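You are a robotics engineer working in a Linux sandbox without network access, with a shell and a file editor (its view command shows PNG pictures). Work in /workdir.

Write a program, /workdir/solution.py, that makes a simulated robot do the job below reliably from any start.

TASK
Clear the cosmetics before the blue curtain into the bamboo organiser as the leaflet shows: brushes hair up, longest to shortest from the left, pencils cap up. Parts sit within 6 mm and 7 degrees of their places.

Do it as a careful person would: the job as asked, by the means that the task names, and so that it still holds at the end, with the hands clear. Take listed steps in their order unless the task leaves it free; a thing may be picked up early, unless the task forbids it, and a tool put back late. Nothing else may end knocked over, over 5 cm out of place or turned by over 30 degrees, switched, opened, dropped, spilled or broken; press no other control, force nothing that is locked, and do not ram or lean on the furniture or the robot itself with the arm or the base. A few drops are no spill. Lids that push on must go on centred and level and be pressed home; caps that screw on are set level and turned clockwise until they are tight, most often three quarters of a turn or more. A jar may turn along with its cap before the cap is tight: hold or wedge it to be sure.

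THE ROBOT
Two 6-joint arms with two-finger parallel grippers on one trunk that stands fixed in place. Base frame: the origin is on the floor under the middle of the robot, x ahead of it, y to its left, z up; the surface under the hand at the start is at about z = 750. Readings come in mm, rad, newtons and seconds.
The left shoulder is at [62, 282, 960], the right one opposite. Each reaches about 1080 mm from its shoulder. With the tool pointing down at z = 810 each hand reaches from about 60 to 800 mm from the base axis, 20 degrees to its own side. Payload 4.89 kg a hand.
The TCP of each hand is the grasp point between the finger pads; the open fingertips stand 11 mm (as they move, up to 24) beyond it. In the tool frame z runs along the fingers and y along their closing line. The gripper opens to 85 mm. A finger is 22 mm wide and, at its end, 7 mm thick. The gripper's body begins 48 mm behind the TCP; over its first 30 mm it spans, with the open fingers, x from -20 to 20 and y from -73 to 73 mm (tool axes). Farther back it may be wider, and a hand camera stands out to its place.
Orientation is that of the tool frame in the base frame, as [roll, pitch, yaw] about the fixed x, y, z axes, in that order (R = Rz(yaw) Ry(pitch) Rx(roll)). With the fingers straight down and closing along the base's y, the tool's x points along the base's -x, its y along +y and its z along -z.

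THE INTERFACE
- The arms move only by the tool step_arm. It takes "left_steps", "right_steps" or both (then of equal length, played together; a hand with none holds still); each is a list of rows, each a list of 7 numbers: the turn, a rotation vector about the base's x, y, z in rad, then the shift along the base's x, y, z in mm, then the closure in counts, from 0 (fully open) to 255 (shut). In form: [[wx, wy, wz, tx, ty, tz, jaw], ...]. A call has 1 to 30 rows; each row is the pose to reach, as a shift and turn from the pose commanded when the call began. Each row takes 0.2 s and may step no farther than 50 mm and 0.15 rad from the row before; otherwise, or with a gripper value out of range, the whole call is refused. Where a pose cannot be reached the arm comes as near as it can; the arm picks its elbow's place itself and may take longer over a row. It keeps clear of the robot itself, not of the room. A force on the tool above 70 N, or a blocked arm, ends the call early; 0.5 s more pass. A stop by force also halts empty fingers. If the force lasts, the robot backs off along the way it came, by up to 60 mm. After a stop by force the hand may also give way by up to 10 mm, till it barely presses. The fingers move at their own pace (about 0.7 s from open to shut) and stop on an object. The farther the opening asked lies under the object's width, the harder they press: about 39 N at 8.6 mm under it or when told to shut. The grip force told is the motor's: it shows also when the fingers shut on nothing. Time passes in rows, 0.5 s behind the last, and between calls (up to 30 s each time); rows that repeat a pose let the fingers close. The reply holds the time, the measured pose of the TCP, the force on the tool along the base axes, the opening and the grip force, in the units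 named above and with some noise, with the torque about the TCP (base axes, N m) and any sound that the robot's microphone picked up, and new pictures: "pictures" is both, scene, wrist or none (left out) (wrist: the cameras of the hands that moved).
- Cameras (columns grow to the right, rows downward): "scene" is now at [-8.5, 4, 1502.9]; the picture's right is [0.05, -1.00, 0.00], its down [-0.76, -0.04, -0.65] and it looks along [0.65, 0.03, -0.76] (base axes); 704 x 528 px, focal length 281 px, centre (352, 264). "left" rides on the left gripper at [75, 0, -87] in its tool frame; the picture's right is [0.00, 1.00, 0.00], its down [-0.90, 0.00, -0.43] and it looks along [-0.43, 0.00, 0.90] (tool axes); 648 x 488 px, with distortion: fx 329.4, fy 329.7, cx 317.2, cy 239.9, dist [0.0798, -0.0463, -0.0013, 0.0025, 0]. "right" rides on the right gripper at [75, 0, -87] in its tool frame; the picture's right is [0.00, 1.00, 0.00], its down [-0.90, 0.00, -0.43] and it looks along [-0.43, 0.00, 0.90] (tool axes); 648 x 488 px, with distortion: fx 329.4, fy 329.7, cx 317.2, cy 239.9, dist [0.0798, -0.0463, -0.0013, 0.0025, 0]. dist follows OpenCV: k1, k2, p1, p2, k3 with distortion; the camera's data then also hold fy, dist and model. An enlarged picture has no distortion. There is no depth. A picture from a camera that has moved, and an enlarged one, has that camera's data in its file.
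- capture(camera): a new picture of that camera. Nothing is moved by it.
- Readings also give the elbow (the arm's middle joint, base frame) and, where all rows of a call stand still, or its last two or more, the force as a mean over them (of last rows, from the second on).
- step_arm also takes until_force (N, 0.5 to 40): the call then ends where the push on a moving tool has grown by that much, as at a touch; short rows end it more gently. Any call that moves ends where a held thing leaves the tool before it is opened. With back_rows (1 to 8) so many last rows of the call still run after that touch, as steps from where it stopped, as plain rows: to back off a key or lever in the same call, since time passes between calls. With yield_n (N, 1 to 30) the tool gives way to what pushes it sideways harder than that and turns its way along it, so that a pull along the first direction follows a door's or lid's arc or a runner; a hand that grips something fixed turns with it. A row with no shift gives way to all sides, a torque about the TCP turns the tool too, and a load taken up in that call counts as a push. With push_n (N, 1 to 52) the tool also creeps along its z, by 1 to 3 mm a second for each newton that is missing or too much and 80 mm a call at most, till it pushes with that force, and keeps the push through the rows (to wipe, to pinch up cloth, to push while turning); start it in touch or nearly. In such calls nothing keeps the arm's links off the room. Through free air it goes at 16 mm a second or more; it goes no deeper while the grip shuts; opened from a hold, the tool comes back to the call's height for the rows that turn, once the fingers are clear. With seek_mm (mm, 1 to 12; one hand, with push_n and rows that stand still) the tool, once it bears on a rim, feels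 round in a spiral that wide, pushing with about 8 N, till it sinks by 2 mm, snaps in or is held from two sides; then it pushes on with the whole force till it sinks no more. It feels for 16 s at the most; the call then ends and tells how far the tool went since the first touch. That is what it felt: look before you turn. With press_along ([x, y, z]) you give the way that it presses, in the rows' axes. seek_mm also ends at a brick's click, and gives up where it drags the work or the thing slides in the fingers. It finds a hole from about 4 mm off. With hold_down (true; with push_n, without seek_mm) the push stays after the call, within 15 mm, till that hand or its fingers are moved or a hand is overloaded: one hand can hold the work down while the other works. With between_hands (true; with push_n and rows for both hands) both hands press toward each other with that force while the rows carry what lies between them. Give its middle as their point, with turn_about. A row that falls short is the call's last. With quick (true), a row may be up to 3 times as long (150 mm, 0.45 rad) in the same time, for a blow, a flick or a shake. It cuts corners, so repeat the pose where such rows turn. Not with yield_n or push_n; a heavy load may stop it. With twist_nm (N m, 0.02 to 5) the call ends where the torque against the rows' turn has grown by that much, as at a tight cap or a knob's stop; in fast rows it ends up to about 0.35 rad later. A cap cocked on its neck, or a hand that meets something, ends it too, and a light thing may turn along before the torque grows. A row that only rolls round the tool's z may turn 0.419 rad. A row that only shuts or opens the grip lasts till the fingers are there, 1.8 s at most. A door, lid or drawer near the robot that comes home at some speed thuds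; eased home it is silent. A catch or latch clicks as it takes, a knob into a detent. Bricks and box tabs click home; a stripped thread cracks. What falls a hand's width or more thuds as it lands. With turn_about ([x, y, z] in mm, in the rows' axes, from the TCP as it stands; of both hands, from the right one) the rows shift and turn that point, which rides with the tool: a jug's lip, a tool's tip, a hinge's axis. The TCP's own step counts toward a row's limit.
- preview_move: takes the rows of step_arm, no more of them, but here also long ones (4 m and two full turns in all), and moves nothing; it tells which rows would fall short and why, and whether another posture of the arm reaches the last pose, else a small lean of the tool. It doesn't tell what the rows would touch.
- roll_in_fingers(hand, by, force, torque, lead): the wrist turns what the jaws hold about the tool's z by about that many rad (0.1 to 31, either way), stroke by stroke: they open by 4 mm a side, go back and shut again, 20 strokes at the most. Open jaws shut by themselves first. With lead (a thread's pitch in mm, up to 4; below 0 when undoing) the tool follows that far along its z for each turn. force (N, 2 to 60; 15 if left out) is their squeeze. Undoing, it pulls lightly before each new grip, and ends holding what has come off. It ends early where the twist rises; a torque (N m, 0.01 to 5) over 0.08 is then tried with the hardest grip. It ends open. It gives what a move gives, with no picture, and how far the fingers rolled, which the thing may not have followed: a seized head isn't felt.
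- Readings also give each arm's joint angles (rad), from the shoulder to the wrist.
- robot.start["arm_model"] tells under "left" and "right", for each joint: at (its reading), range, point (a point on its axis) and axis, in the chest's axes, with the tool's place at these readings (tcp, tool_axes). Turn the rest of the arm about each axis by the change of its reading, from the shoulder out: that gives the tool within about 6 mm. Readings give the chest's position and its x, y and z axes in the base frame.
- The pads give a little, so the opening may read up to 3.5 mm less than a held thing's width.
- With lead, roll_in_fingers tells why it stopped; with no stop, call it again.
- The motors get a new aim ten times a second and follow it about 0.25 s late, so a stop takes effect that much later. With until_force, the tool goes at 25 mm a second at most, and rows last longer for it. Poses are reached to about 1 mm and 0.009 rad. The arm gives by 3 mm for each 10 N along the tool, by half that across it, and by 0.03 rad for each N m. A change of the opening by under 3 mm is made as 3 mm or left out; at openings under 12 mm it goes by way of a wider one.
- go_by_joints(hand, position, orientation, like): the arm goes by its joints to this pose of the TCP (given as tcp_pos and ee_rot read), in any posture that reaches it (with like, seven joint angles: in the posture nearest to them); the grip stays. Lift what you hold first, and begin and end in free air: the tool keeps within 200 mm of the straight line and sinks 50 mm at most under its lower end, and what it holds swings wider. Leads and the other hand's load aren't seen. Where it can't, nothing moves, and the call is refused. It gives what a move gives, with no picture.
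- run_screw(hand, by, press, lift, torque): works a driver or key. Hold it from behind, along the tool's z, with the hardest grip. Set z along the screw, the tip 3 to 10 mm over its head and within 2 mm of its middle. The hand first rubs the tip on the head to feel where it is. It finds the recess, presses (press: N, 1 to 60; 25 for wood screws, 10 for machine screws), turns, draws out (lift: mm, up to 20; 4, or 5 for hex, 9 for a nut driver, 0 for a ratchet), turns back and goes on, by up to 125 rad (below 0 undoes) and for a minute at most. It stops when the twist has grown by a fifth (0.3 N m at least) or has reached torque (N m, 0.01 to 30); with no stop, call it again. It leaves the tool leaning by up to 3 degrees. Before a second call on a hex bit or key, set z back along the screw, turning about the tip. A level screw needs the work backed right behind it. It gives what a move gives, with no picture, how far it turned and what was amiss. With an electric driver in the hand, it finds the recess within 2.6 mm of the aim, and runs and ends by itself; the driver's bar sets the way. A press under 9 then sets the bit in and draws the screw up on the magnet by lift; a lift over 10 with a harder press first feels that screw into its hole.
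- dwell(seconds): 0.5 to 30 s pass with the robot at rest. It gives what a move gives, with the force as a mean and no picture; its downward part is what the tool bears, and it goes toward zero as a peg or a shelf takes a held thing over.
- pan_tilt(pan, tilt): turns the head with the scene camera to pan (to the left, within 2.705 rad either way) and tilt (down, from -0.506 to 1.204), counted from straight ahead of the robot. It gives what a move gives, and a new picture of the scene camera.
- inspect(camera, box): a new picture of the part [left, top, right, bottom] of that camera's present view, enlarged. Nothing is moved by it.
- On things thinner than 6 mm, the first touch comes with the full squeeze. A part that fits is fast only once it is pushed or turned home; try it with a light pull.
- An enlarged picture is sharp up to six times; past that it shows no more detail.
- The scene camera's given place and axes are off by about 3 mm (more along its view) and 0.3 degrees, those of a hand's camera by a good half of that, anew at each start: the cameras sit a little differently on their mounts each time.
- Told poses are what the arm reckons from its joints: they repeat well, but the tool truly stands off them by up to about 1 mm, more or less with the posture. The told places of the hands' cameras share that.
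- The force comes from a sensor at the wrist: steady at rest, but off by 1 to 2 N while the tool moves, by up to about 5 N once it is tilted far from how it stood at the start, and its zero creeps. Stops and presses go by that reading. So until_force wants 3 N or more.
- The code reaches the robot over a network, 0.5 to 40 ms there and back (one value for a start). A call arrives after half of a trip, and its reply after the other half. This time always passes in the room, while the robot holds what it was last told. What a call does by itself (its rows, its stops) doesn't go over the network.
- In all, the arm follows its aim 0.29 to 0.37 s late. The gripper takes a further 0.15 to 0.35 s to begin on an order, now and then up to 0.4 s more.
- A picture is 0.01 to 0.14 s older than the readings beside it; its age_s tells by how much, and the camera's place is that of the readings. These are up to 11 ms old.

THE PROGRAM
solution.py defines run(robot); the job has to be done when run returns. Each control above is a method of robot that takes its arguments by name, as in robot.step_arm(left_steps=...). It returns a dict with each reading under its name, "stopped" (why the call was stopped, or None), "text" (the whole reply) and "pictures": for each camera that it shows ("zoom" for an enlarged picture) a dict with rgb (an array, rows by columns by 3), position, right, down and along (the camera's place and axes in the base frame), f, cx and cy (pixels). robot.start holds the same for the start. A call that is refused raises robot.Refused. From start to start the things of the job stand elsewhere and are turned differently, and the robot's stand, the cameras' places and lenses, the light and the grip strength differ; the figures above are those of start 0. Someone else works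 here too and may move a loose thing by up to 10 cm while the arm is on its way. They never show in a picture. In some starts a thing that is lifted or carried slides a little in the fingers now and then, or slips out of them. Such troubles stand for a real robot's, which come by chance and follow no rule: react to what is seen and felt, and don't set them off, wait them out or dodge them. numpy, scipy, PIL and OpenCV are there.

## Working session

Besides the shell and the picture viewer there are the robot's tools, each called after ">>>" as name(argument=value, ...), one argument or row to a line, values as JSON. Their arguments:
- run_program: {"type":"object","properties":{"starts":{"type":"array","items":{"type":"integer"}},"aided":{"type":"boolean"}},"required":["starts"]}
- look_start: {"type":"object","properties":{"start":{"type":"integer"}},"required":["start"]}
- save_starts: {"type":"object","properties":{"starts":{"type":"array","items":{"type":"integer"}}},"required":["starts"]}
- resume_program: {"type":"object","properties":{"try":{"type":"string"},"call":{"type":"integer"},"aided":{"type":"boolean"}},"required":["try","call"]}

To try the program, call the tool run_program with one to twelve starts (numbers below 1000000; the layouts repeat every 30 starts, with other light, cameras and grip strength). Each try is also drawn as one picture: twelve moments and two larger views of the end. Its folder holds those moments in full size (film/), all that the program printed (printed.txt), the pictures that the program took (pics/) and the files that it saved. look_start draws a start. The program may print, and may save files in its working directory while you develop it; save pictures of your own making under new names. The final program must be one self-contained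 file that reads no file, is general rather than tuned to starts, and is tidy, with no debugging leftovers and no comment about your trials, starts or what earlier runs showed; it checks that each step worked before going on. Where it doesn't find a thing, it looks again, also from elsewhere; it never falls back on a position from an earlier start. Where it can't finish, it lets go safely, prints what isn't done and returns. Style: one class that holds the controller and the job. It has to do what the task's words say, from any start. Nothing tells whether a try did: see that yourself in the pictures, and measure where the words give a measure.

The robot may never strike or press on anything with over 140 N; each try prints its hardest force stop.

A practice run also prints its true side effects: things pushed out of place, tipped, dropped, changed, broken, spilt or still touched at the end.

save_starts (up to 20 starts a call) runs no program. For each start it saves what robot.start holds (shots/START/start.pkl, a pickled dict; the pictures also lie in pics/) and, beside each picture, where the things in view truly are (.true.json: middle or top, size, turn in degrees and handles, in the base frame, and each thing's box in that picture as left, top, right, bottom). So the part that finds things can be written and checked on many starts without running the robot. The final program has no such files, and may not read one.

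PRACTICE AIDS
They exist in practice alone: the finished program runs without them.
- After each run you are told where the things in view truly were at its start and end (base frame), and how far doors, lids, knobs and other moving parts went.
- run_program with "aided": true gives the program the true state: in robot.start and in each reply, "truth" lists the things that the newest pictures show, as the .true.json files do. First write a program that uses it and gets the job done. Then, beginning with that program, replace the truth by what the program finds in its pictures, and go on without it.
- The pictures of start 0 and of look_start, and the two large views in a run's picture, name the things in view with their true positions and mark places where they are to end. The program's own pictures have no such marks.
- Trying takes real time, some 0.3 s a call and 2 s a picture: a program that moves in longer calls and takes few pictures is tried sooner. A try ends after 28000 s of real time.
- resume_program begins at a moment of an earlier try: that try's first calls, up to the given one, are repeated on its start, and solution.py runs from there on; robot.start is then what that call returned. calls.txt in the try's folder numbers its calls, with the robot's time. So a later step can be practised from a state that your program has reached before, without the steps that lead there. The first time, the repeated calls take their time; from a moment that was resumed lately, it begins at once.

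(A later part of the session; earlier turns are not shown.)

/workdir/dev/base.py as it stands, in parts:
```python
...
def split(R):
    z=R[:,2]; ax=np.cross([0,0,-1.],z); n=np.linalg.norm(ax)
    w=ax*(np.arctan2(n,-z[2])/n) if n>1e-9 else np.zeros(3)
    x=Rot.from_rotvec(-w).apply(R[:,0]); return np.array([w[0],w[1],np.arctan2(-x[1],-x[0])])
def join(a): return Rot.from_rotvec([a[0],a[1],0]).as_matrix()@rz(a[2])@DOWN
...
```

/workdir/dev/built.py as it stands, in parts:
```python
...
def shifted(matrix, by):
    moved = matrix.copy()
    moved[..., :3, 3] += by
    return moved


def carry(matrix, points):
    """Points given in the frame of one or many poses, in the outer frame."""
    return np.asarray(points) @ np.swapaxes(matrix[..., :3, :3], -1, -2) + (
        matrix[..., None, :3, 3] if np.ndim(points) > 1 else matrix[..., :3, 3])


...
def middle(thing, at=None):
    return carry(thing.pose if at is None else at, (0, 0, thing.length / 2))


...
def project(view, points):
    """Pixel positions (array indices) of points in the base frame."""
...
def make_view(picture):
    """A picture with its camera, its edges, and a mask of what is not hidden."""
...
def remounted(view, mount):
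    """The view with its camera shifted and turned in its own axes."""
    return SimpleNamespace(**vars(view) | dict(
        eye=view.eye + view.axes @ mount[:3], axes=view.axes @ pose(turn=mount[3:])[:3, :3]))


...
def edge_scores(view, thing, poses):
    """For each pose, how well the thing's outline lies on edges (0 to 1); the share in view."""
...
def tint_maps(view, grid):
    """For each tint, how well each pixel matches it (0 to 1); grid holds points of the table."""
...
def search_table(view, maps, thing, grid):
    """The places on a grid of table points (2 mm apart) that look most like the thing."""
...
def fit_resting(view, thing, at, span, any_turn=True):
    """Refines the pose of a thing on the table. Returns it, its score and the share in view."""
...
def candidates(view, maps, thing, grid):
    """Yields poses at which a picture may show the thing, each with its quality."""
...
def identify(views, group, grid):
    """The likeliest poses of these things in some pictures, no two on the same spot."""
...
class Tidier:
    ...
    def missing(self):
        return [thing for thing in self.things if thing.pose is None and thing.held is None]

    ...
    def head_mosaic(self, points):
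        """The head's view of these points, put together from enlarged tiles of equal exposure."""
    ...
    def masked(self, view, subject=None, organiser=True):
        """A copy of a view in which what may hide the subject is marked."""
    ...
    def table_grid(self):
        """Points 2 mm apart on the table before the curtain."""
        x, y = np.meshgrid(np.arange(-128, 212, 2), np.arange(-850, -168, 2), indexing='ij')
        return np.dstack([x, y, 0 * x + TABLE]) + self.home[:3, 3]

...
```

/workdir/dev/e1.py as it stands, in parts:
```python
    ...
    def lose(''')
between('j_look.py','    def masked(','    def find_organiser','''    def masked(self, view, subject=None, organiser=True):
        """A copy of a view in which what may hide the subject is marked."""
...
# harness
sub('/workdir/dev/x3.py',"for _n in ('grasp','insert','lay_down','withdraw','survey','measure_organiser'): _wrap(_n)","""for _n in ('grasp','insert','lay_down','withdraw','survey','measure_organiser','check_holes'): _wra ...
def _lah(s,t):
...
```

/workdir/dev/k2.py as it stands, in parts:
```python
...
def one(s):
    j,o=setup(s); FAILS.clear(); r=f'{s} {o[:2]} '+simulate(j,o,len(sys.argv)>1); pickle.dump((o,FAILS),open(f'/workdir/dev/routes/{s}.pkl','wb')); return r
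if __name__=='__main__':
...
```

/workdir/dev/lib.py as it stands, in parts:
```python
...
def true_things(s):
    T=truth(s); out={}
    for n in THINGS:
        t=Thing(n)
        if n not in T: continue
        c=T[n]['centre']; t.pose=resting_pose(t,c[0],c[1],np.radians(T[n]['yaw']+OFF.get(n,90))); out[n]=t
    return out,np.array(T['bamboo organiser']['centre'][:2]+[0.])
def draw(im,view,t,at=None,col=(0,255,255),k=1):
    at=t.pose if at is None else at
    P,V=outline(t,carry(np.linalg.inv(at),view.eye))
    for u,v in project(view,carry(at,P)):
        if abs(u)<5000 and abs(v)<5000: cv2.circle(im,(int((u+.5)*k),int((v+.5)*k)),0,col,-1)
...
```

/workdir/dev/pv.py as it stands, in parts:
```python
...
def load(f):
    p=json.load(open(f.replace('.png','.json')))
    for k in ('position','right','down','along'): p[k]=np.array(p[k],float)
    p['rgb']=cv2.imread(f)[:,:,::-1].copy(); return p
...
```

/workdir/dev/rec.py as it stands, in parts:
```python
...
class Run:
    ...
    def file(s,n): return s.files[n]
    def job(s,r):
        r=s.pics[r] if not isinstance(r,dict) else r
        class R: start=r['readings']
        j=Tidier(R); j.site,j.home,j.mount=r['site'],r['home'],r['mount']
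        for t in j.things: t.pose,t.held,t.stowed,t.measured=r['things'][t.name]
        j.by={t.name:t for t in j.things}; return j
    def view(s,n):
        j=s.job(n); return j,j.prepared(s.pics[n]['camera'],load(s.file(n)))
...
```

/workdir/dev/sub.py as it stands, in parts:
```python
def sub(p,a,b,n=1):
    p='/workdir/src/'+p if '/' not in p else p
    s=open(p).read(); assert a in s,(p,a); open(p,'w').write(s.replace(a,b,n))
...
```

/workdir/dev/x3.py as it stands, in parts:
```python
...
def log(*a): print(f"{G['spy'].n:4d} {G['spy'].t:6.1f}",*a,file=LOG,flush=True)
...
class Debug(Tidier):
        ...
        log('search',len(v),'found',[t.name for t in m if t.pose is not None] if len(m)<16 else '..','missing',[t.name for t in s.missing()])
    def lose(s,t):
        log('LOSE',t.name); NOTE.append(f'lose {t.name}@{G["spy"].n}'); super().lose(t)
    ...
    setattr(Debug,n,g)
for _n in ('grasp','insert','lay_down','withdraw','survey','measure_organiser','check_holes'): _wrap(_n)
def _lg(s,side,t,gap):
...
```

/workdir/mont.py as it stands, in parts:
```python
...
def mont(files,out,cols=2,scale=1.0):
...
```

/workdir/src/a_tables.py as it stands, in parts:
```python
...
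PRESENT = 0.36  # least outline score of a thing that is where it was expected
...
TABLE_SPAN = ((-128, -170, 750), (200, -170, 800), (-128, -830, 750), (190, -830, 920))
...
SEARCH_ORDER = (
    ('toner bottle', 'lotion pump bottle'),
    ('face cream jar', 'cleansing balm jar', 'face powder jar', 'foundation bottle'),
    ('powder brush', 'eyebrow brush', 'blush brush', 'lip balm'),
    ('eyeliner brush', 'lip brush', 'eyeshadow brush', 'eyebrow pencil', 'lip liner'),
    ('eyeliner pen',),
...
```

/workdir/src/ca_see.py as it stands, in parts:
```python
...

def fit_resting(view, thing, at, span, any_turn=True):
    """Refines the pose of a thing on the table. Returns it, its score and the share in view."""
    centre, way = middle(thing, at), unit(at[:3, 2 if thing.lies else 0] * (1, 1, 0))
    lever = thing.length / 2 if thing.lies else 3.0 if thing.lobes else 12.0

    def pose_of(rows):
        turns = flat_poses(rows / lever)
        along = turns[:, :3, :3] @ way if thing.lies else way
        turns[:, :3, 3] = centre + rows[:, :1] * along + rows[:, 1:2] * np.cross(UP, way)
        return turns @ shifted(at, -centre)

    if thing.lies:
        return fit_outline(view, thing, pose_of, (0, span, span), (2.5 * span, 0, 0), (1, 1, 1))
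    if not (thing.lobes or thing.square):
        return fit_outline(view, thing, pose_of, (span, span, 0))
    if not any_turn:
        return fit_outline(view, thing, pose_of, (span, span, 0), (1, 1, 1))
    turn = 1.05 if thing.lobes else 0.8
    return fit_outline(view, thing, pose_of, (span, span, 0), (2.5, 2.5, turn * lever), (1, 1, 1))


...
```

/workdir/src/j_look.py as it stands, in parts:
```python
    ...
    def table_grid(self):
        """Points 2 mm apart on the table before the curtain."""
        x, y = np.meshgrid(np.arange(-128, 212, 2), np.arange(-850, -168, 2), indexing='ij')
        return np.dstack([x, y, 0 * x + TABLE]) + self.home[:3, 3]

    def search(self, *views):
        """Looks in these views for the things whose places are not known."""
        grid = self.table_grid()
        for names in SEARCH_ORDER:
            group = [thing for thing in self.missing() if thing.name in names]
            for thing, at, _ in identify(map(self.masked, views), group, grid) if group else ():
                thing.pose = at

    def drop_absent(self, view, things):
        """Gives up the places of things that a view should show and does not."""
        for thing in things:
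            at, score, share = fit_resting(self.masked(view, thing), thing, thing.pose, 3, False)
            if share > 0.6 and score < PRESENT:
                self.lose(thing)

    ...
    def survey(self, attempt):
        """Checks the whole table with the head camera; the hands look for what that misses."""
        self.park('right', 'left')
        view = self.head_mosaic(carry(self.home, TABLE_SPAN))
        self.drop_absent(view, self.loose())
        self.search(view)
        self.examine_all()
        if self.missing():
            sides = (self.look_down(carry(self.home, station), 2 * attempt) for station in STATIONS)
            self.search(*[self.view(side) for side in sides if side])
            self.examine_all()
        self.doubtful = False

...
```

```bash
cd /workdir && cat > dev/s12.py <<'EOF'
# replay the first head search of each run with the present code
from rec import *
def first_mosaic(R):
    L=[l.split() for l in open(R.dir+'/calls.txt') if l.split()[0].isdigit()]
    for k,l in enumerate(L):
        n=int(l[0])
        if l[3]=='capture' and R.file(n).endswith('scene.png'):
            m=n
            while L[m][3]=='inspect': m+=1
            return n,m
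def one(d):
    R=Run(d); a,b=first_mosaic(R); j=R.job(b); seq=iter(range(a,b+1))
    class Rob:
        def capture(s,camera): return dict(pictures=dict(scene=load(R.file(next(seq)))))
        def inspect(s,camera,box): return dict(pictures=dict(zoom=load(R.file(next(seq)))))
    j.robot=Rob(); hp=[n for n in R.files if n<a and R.file(n).endswith('scene.png')][-1]
    j.head=remounted(make_view(load(R.file(hp))),np.zeros(6))
    v=j.head_mosaic(carry(j.home,TABLE_SPAN)); s=int(d.split('start')[1]); T,o=true_things(s%30)
    grid=j.table_grid(); out=[]
    for names in SEARCH_ORDER:
        group=[t for t in j.missing() if t.name in names]
        got={t.name:(at,q) for t,at,q in identify([j.masked(v)],group,grid)}
        for t in group:
            if t.name not in got: out.append(f'MISS {t.name}'); continue
            t.pose,q=got[t.name]
            e=np.linalg.norm((middle(t)-middle(T[t.name]))[:2]) if t.name in T else 0
            if e>5 or q<.42: out.append(f'{t.name} e{e:.0f} q{q:.2f}')
    return f'{s} '+'; '.join(out)
if __name__=='__main__':
    from multiprocessing import Pool
    for r in Pool(2).imap(one,sorted(glob.glob(sys.argv[1]))): print(r,flush=True)
EOF
export OMP_NUM_THREADS=1 OPENBLAS_NUM_THREADS=1; time python3 dev/s12.py 'runs/018_*'
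```

```text
0 eyeliner brush e7 q0.50
1 MISS toner bottle
13 
16 MISS toner bottle; eyeliner brush e10 q0.58
19 eyeliner brush e5 q0.60
22 eyeliner brush e1 q0.40
25 eyeliner brush e8 q0.44
27 MISS foundation bottle; eyeliner brush e6 q0.47
28 eyeliner brush e2 q0.34; lip brush e1 q0.40
3 toner bottle e6 q0.50; eyeliner brush e6 q0.52
5 eyeliner brush e2 q0.41
9 eyeliner brush e5 q0.54
real	0m50.005s
user	1m32.283s
sys	0m2.858s
```

```bash
cd /workdir && for d in runs/018_*; do echo $d $(grep -m2 ' search ' $d/log.txt | cut -c12-); done; cat > dev/s13.py <<'EOF'
from s12 import *
d=sys.argv[1]; name=sys.argv[2]
R=Run(d); a,b=first_mosaic(R); j=R.job(b); seq=iter(range(a,b+1))
class Rob:
    def capture(s,camera): return dict(pictures=dict(scene=load(R.file(next(seq)))))
    def inspect(s,camera,box): return dict(pictures=dict(zoom=load(R.file(next(seq)))))
j.robot=Rob(); hp=[n for n in R.files if n<a and R.file(n).endswith('scene.png')][-1]
j.head=remounted(make_view(load(R.file(hp))),np.zeros(6))
v=j.head_mosaic(carry(j.home,TABLE_SPAN)); s=int(R.dir.split('start')[1]); T,o=true_things(s%30)
grid=j.table_grid(); m=j.masked(v); maps=tint_maps(m,grid); t=j.by[name]
print([(round(q,2),(middle(t,at)-middle(T[name])).round()) for q,at in search_table(m,maps,t,grid)])
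print([(round(q,2),(middle(t,at)-middle(T[name])).round()) for _,at,q in candidates(m,maps,t,grid)])
im=gam(np.clip(np.exp(v.log)-12,0,255).astype(np.uint8),.65)[:,:,::-1].copy(); draw(im,v,T[name])
c=project(v,middle(T[name])).astype(int); cv2.imwrite('pics/%s.png'%sys.argv[3],im[max(c[1]-250,0):c[1]+250,max(c[0]-250,0):c[0]+250])
EOF
export OMP_NUM_THREADS=1; python3 dev/s13.py runs/018_start1 'toner bottle' a; python3 dev/s13.py runs/018_start16 'toner bottle' b;  python3 dev/s13.py runs/018_start27 'foundation bottle' c; python3 -c "
import cv2,numpy as np
I=[cv2.imread(f'/workdir/pics/{k}.png') for k in 'abc']; I=[cv2.copyMakeBorder(i,0,500-i.shape[0],0,500-i.shape[1],0) for i in I]; cv2.imwrite('/workdir/pics/a.png',np.hstack(I))"
```

```text
runs/018_start0 search 1 found .. missing [] search 1 found ['face cream jar'] missing []
runs/018_start1 search 1 found .. missing ['toner bottle'] search 3 found ['toner bottle'] missing []
runs/018_start13 search 1 found .. missing [] search 1 found ['face cream jar'] missing []
runs/018_start16 search 1 found .. missing ['toner bottle'] search 3 found ['toner bottle'] missing []
runs/018_start19 search 1 found .. missing [] search 1 found ['eyebrow pencil'] missing []
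runs/018_start22 search 1 found .. missing [] search 1 found ['cleansing balm jar'] missing []
runs/018_start25 search 1 found .. missing [] search 1 found ['lotion pump bottle'] missing []
runs/018_start27 search 1 found .. missing ['foundation bottle'] search 3 found [] missing ['foundation bottle']
runs/018_start28 search 1 found .. missing [] search 1 found ['lotion pump bottle'] missing []
runs/018_start3 search 1 found .. missing [] search 1 found ['toner bottle'] missing []
runs/018_start5 search 1 found .. missing [] search 1 found ['lotion pump bottle'] missing []
runs/018_start9 search 1 found .. missing [] search 1 found ['lotion pump bottle'] missing []
[(0.66, array([-143.,   88.,    0.])), (0.54, array([-165.,  100.,    0.])), (0.54, array([-115.,   72.,    0.])), (0.53, array([-79.,  48.,   0.])), (0.52, array([-41.,  24.,   0.])), (0.51, array([-199.,  118.,    0.]))]
[(np.float64(0.31), array([-145.,   85.,    0.])), (np.float64(0.3), array([-162.,   96.,    0.])), (np.float64(0.24), array([-115.,   70.,    0.])), (np.float64(0.25), array([-76.,  46.,   0.])), (np.float64(0.26), array([-41.,  23.,   0.])), (np.float64(0.18), array([-200.,  120.,    0.]))]
[(0.61, array([-85.,  24.,   0.])), (0.56, array([-37.,   4.,   0.])), (0.55, array([-61.,  14.,   0.])), (0.55, array([ -7., -10.,   0.])), (0.5, array([ 51., -24.,   0.])), (0.49, array([ 25., -16.,   0.]))]
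[(np.float64(0.28), array([-90.,  22.,   0.])), (np.float64(0.19), array([-42.,   1.,   0.])), (np.float64(0.19), array([-66.,  10.,   0.])), (np.float64(0.25), array([-2., -5.,  0.])), (np.float64(0.23), array([ 54., -26.,   0.])), (np.float64(0.19), array([ 26., -14.,   0.]))]
[(0.8, array([-241.,  212.,    0.])), (0.77, array([-211.,  162.,    0.])), (0.74, array([-295.,  -54.,    0.])), (0.74, array([-287.,   50.,    0.])), (0.71, array([-303., -132.,    0.])), (0.68, array([-315., -106.,    0.]))]
[(np.float64(0.11), array([-241.,  215.,    0.])), (np.float64(0.12), array([-210.,  161.,    0.])), (np.float64(0.07), array([-295.,  -53.,    0.])), (np.float64(0.06), array([-287.,   50.,    0.])), (np.float64(0.07), array([-303., -132.,    0.])), (np.float64(0.19), array([-311., -103.,    0.]))]
```

View /workdir/pics/a.png

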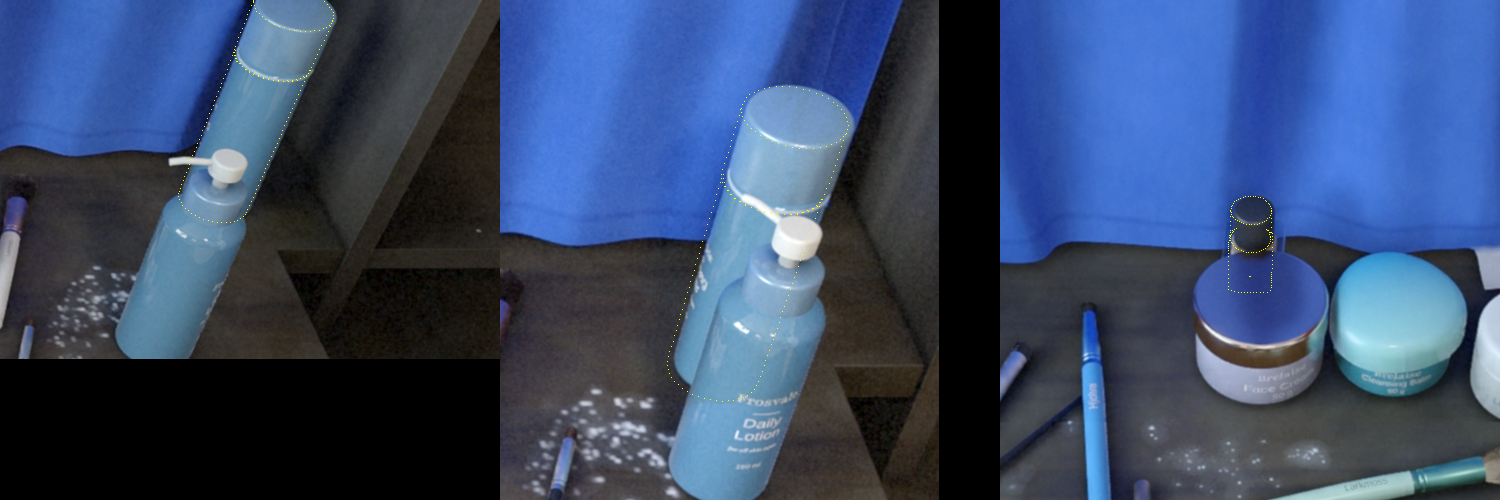

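```bash
cd /workdir && cat > dev/s14.py <<'EOF'
# hand-camera search at the stations: each thing left out in turn
from rec import *
def stations(R):
    out=[]
    for l in open(R.dir+'/log.txt'):
        w=l.split()
        if len(w)>3 and w[2]=='search' and w[3]=='3':
            out.append([n for n in sorted(R.pics) if n<=int(w[0])][-3:])
    return out
def one(d):
    R=Run(d); S=stations(R); res=[]
    if not S: return ''
    ns=S[0]; j=R.job(ns[-1]); V=[R.view(n)[1] for n in ns]; s=int(d.split('start')[1]); T,o=true_things(s%30); grid=j.table_grid()
    for t in j.things:
        if t.stowed: continue
        keep=t.pose; ref=keep if keep is not None else T[t.name].pose; t.pose=None
        got=identify([j.masked(v) for v in V],[t],grid)
        res.append(f'{t.name[:12]}:'+('MISS' if not got else f'{got[0][2]:.2f}'+(f' e{np.linalg.norm(middle(t,got[0][1])-middle(t,ref)):.0f}')))
        t.pose=keep
    return f'{s} {ns} '+' | '.join(res)
if __name__=='__main__':
    from multiprocessing import Pool
    for r in Pool(2).imap(one,sorted(glob.glob(sys.argv[1]))): 
        if r: print(r,flush=True)
EOF
export OMP_NUM_THREADS=1 OPENBLAS_NUM_THREADS=1; time python3 dev/s14.py 'runs/018_*'
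```

```text
1 [61, 63, 66] powder brush:0.77 e2 | eyeliner bru:0.52 e3 | eyebrow brus:0.76 e0 | blush brush:0.75 e3 | lip brush:0.66 e2 | eyeshadow br:0.61 e0 | lip balm:0.84 e1 | eyeliner pen:0.58 e8 | eyebrow penc:0.72 e0 | lip liner:0.83 e0 | toner bottle:0.59 e1 | lotion pump :MISS | face cream j:0.68 e0 | cleansing ba:0.39 e4 | face powder :0.71 e1 | foundation b:0.59 e1
16 [59, 61, 64] powder brush:0.80 e1 | eyeliner bru:0.58 e9 | eyebrow brus:0.80 e1 | blush brush:0.73 e3 | lip brush:0.62 e1 | eyeshadow br:0.63 e2 | lip balm:0.88 e1 | eyeliner pen:0.71 e0 | eyebrow penc:0.72 e0 | lip liner:0.84 e0 | toner bottle:0.51 e1 | lotion pump :0.34 e84 | face cream j:0.58 e0 | cleansing ba:0.70 e3 | face powder :0.75 e0 | foundation b:0.57 e1
27 [60, 62, 64] powder brush:0.79 e1 | eyeliner bru:0.52 e5 | eyebrow brus:0.78 e1 | blush brush:0.65 e1 | lip brush:0.59 e1 | eyeshadow br:0.64 e4 | lip balm:0.87 e1 | eyeliner pen:0.48 e5 | eyebrow penc:0.79 e1 | lip liner:0.84 e1 | toner bottle:0.55 e2 | lotion pump :0.57 e0 | face cream j:0.75 e0 | cleansing ba:0.67 e3 | face powder :0.70 e2 | foundation b:MISS
9 [993, 995, 997] toner bottle:0.46 e9 | lotion pump :0.46 e1 | cleansing ba:0.52 e3 | face powder :MISS | foundation b:0.63 e0
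real	0m37.395s
user	0m57.143s
sys	0m3.121s
```

```bash
cd /workdir && cat > dev/s15.py <<'EOF'
from s14 import *
ims=[]
for d,name in ((27,'foundation bottle'),(1,'lotion pump bottle'),(16,'lotion pump bottle')):
    R=Run(f'runs/018_start{d}'); ns=stations(R)[0]; j=R.job(ns[-1]); T,o=true_things(d); grid=j.table_grid(); t=j.by[name]; t.pose=None
    for n in ns:
        v=R.view(n)[1]; m=j.masked(v); maps=tint_maps(m,grid); im=R.im(n); im[m.free<.5]//=2; draw(im,v,T[name]); ims.append(im)
        print(d,n,[(round(q,2),int(np.linalg.norm(middle(t,at)-middle(T[name])))) for q,at in search_table(m,maps,t,grid)],[(round(float(q),2),int(np.linalg.norm(middle(t,at)-middle(T[name])))) for _,at,q in candidates(m,maps,t,grid)],np.round(fit_resting(m,t,T[name].pose,4)[1:],2))
mont(ims,'pics/a.png',3)
EOF
export OMP_NUM_THREADS=1; python3 dev/s15.py
```

```text
27 60 [(0.8, 304), (0.76, 223), (0.74, 297), (0.72, 213), (0.69, 267), (0.65, 311)] [(0.09, 307), (0.1, 227), (0.08, 307), (0.09, 206), (0.13, 272), (0.08, 315)] [0.65 0.78]
27 62 [(0.73, 333), (0.71, 310), (0.67, 338), (0.64, 378), (0.63, 375), (0.62, 373)] [(0.15, 333), (0.1, 300), (0.12, 338), (0.22, 385), (0.13, 370), (0.12, 376)] [0.67 0.78]
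27 64 [(0.72, 392), (0.72, 391), (0.69, 394), (0.66, 348), (0.64, 432), (0.64, 505)] [(0.14, 397), (0.1, 388), (0.19, 394), (0.08, 344), (0.12, 429), (0.12, 504)] [0.67 0.33]
1 61 [] [] [0.36 0.  ]
1 63 [(0.33, 6), (0.32, 18)] [(0.33, 1), (0.24, 13)] [0.74 0.45]
1 66 [(0.55, 12), (0.4, 200), (0.37, 174), (0.31, 149), (0.27, 38), (0.26, 30)] [(0.25, 7), (0.22, 196), (0.24, 174), (0.15, 151), (0.09, 40), (0.07, 30)] [0.67 1.  ]
16 59 [] [] [0.36 0.  ]
16 61 [(0.37, 84), (0.33, 101), (0.31, 74), (0.29, 125), (0.29, 3), (0.28, 32)] [(0.34, 81), (0.24, 101), (0.19, 72), (0.18, 126), (0.29, 1), (0.15, 35)] [0.79 0.32]
16 64 [(0.64, 8), (0.38, 109), (0.34, 135), (0.29, 29), (0.27, 161), (0.27, 83)] [(0.29, 3), (0.13, 109), (0.13, 132), (0.13, 30), (0.12, 161), (0.15, 79)] [0.67 1.  ]
```

View /workdir/pics/a.png

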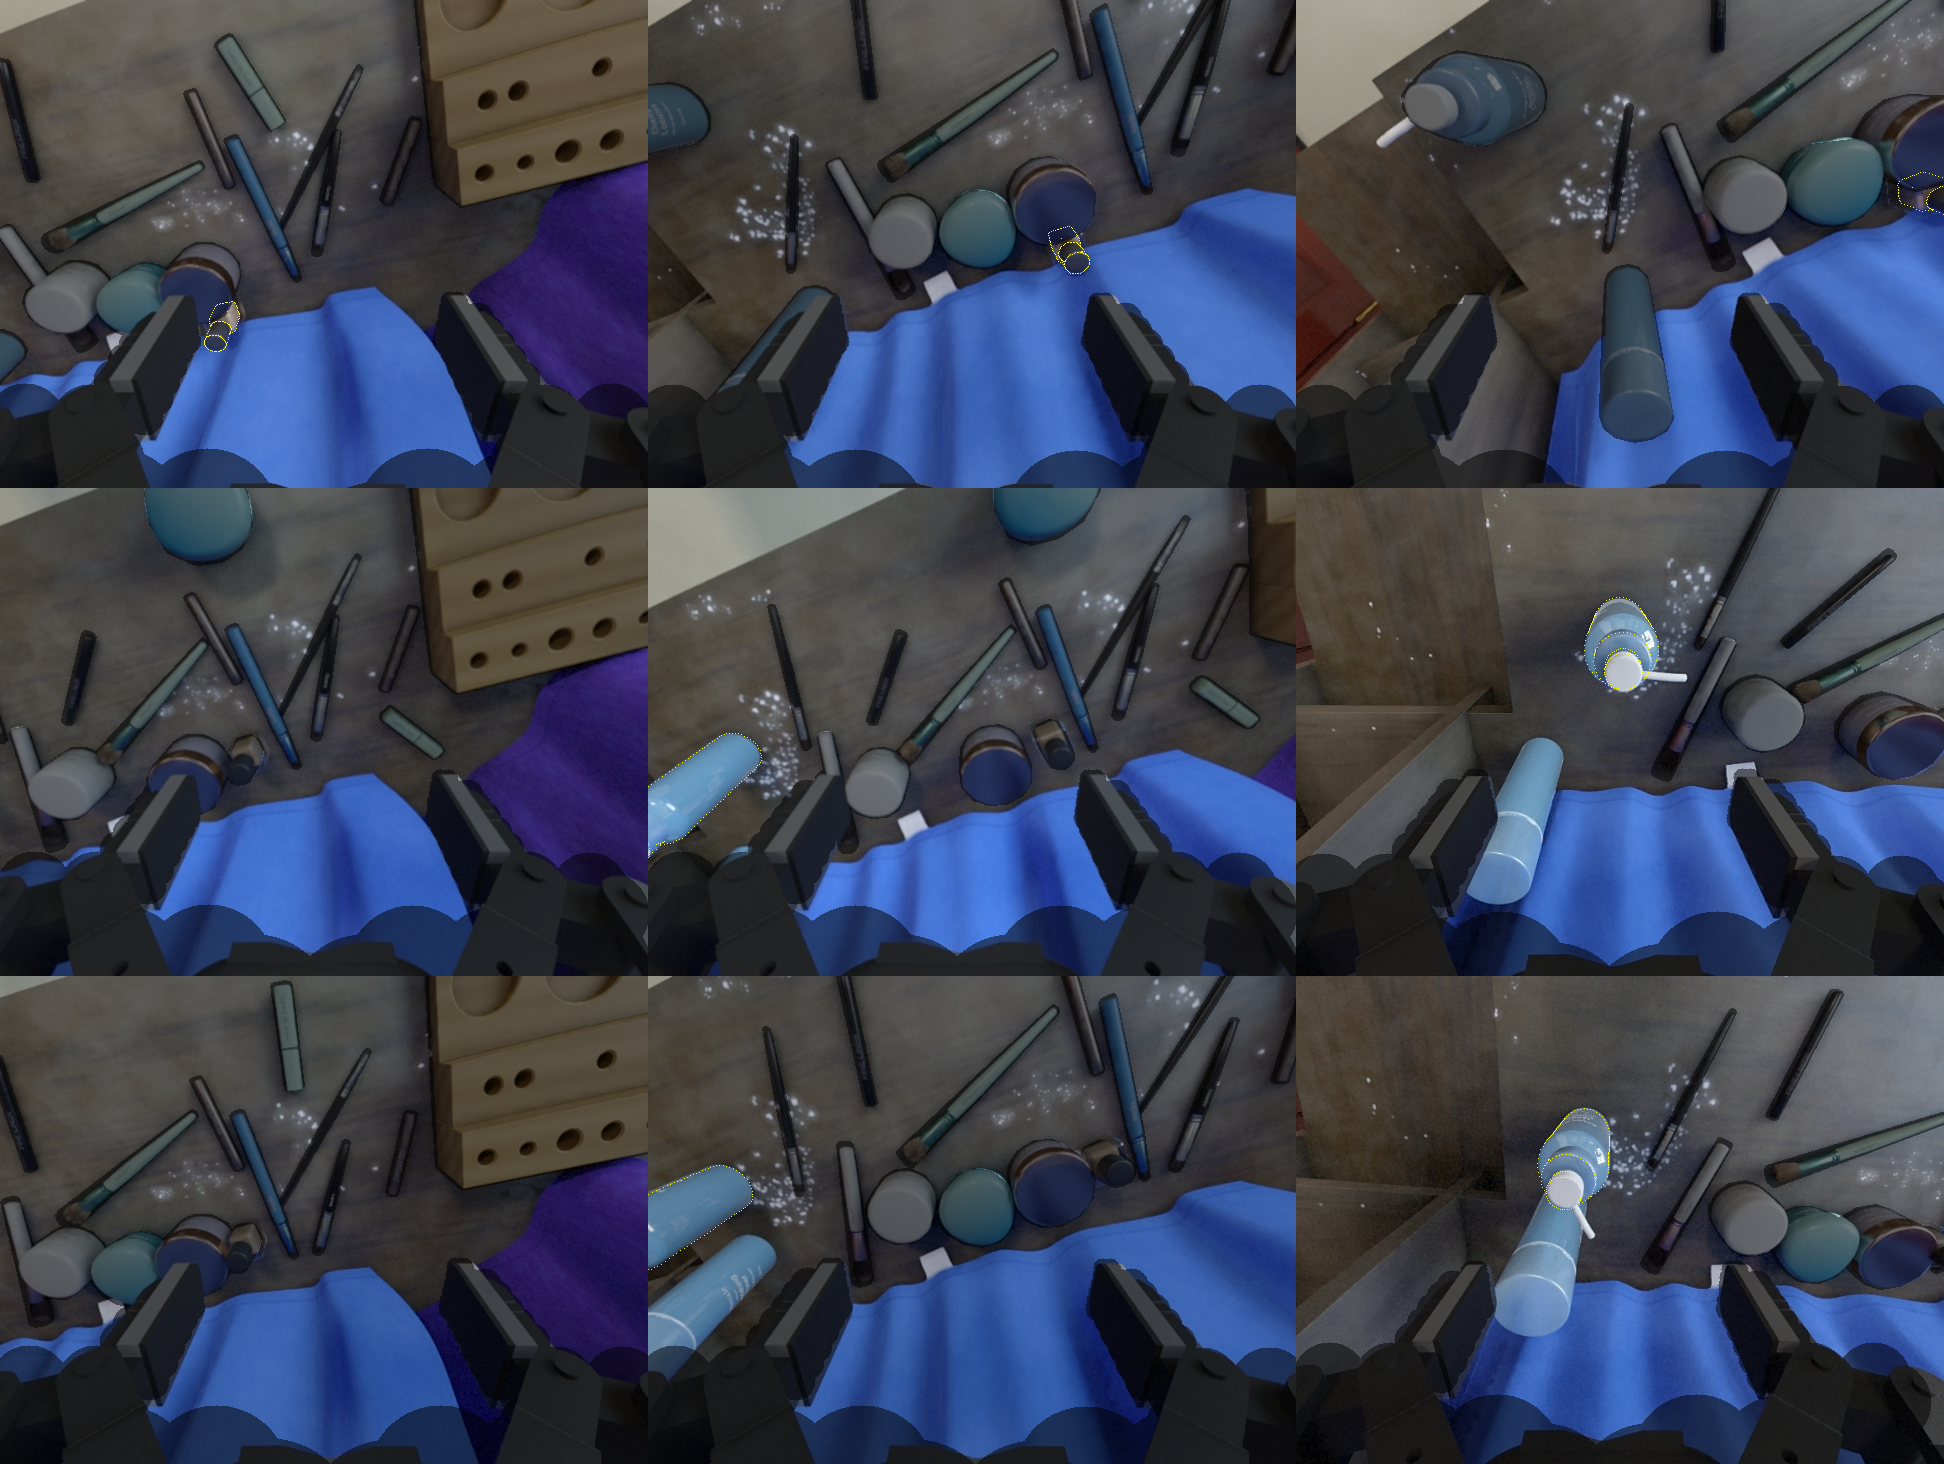

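```bash
cd /workdir && cat > dev/s16.py <<'EOF'
from s14 import *
import time
def scan(views,thing,grid):
    ev=np.zeros(grid.shape[:2])
    for i,j in itertools.product(range(0,grid.shape[0],17),range(0,grid.shape[1],17)):
        block=grid[i:i+17,j:j+17]; poses=shifted(np.tile(np.eye(4),(block[...,0].size,1,1)),block.reshape(-1,3))
        for v in views:
            sc,sh=edge_scores(v,thing,poses); ev[i:i+17,j:j+17]+=((sc-PRESENT)*sh).reshape(block.shape[:2])
    return ev
def one(d):
    R=Run(d); S=stations(R); res=[]
    if not S: return ''
    ns=S[0]; j=R.job(ns[-1]); V=[R.view(n)[1] for n in ns]; s=int(d.split('start')[1]); T,o=true_things(s%30); grid=j.table_grid()
    for t in j.things:
        if t.stowed or t.lies: continue
        keep=t.pose; ref=keep if keep is not None else T[t.name].pose; t.pose=None
        t0=time.time(); ev=scan([j.masked(v) for v in V],t,grid); far=np.linalg.norm(grid-ref[:3,3],axis=2)
        k=np.unravel_index((ev*(far>20)).argmax(),ev.shape)
        res.append(f'{t.name[:8]}: true {ev[far<6].max():.2f} other {ev[k]:.2f} @{far[k]:.0f} {time.time()-t0:.0f}s')
        t.pose=keep
    return f'{s} {ns} '+' | '.join(res)
if __name__=='__main__':
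    from multiprocessing import Pool
    for r in Pool(2).imap(one,sorted(glob.glob(sys.argv[1]))): 
        if r: print(r,flush=True)
EOF
export OMP_NUM_THREADS=1 OPENBLAS_NUM_THREADS=1; time python3 dev/s16.py 'runs/018_*'
```

```text
1 [61, 63, 66] toner bo: true 0.29 other 0.01 @39 3s | lotion p: true 0.48 other 0.03 @172 4s | face cre: true 0.91 other 0.06 @250 2s | cleansin: true 0.24 other 0.06 @262 1s | face pow: true 0.82 other 0.08 @138 1s | foundati: true 0.50 other 0.05 @78 2s
16 [59, 61, 64] toner bo: true 0.49 other 0.00 @265 3s | lotion p: true 0.45 other 0.08 @81 4s | face cre: true 0.78 other 0.10 @70 2s | cleansin: true 0.69 other 0.06 @75 2s | face pow: true 0.95 other 0.11 @78 1s | foundati: true 0.50 other 0.08 @178 2s
27 [60, 62, 64] toner bo: true 0.43 other 0.01 @540 3s | lotion p: true 0.31 other 0.02 @234 5s | face cre: true 0.87 other 0.14 @72 2s | cleansin: true 0.73 other 0.08 @78 1s | face pow: true 0.79 other 0.12 @80 1s | foundati: true 0.51 other 0.08 @145 2s
9 [993, 995, 997] toner bo: true 0.37 other 0.07 @53 3s | lotion p: true 0.34 other 0.12 @119 5s | cleansin: true 0.62 other 0.08 @570 1s | face pow: true -0.78 other 0.11 @201 1s | foundati: true 0.61 other 0.09 @418 2s
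real	0m28.355s
user	0m53.285s
sys	0m2.268s
```

```bash
cd /workdir && cat > /tmp/e2.py <<'EOF'
import sys; sys.path.append('/workdir/dev')
from sub import *
sub('ca_see.py','def fit_resting','''def scan_table(views, thing, grid):
    """Where on a grid of table points a standing thing's outline fits best, and how well."""
    best = 0.0, None
    for i, j in itertools.product(*(range(0, count, 17) for count in grid.shape[:2])):
        points = grid[i:i + 17, j:j + 17].reshape(-1, 3)
        poses = shifted(np.tile(np.eye(4), (len(points), 1, 1)), points)
        fits = (edge_scores(view, thing, poses) for view in views)
        evidence = sum((scores - PRESENT) * share for scores, share in fits)
        for decoy in thing.decoys:
            evidence[np.linalg.norm(middle(thing, poses) - decoy, axis=1) < 12] = 0
        if evidence.max() > best[0]:
            best = evidence.max(), poses[evidence.argmax()]
    return best


def fit_resting''')
sub('j_look.py','    def drop_absent','''    def scan(self, views):
        """Looks for missing jars and bottles by their outlines alone, the plainest first."""
        while views:
            finds = [(*scan_table([self.masked(view) for view in views], thing, self.table_grid()), thing)
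                     for thing in self.missing() if not thing.lies]
            evidence, at, thing = max(finds, key=lambda find: find[0], default=(0, None, None))
            if evidence < 0.18:
                return
            thing.pose = at

    def drop_absent''')
sub('j_look.py',"""            self.search(*[self.view(side) for side in sides if side])
""","""            views = [self.view(side) for side in sides if side]
            self.scan(views)
            self.search(*views)
""")
sub('j_look.py',"np.arange(-850, -168, 2)","np.arange(-850, -138, 2)")
p='/workdir/dev/x3.py'
sub(p,"    def lose(s,t):","""    def scan(s,v):
        m=s.missing(); super().scan(v); log('scan found',[t.name for t in m if t.pose is not None])
    def lose(s,t):""")
sub(p,"for _n in ('grasp','insert','lay_down',","for _n in ('grasp','insert','put_aside','lay_down',")
EOF
python3 /tmp/e2.py; export OMP_NUM_THREADS=1 OPENBLAS_NUM_THREADS=1; python3 dev/s12.py 'runs/018_*' ; cat > /tmp/t.py <<'EOF'
import sys; sys.path.append('/workdir/dev')
from s14 import *
R=Run('runs/018_start16'); ns=stations(R)[0]; j=R.job(ns[-1]); V=[R.view(n)[1] for n in ns]; T,o=true_things(16)
for t in j.things:
    if not t.lies: t.pose=None
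j.scan(V)
for t in j.things:
    if not t.lies: print(t.name, None if t.pose is None else middle(t)-middle(T[t.name]))
EOF
time python3 /tmp/t.py; dev/build.sh dev/x3.py
```

```text
0 eyeliner brush e7 q0.50
1 MISS toner bottle
13 
16 MISS toner bottle; eyeliner brush e10 q0.59
19 eyeliner brush e5 q0.60
22 eyeliner brush e1 q0.40
25 eyeliner brush e8 q0.44
27 MISS foundation bottle; eyeliner brush e6 q0.47
28 eyeliner brush e2 q0.34; lip brush e1 q0.40
3 toner bottle e6 q0.50; eyeliner brush e6 q0.52
5 eyeliner brush e2 q0.41
9 eyeliner brush e5 q0.54
toner bottle [-1.17 -0.47  0.  ]
lotion pump bottle [-1.17  0.53  0.  ]
face cream jar [-1.17 -0.47  0.  ]
cleansing balm jar [-1.17  0.53  0.  ]
face powder jar [-1.17  1.53  0.  ]
foundation bottle [-1.17  0.53  0.  ]
real	1m2.208s
user	1m1.685s
sys	0m0.059s
```

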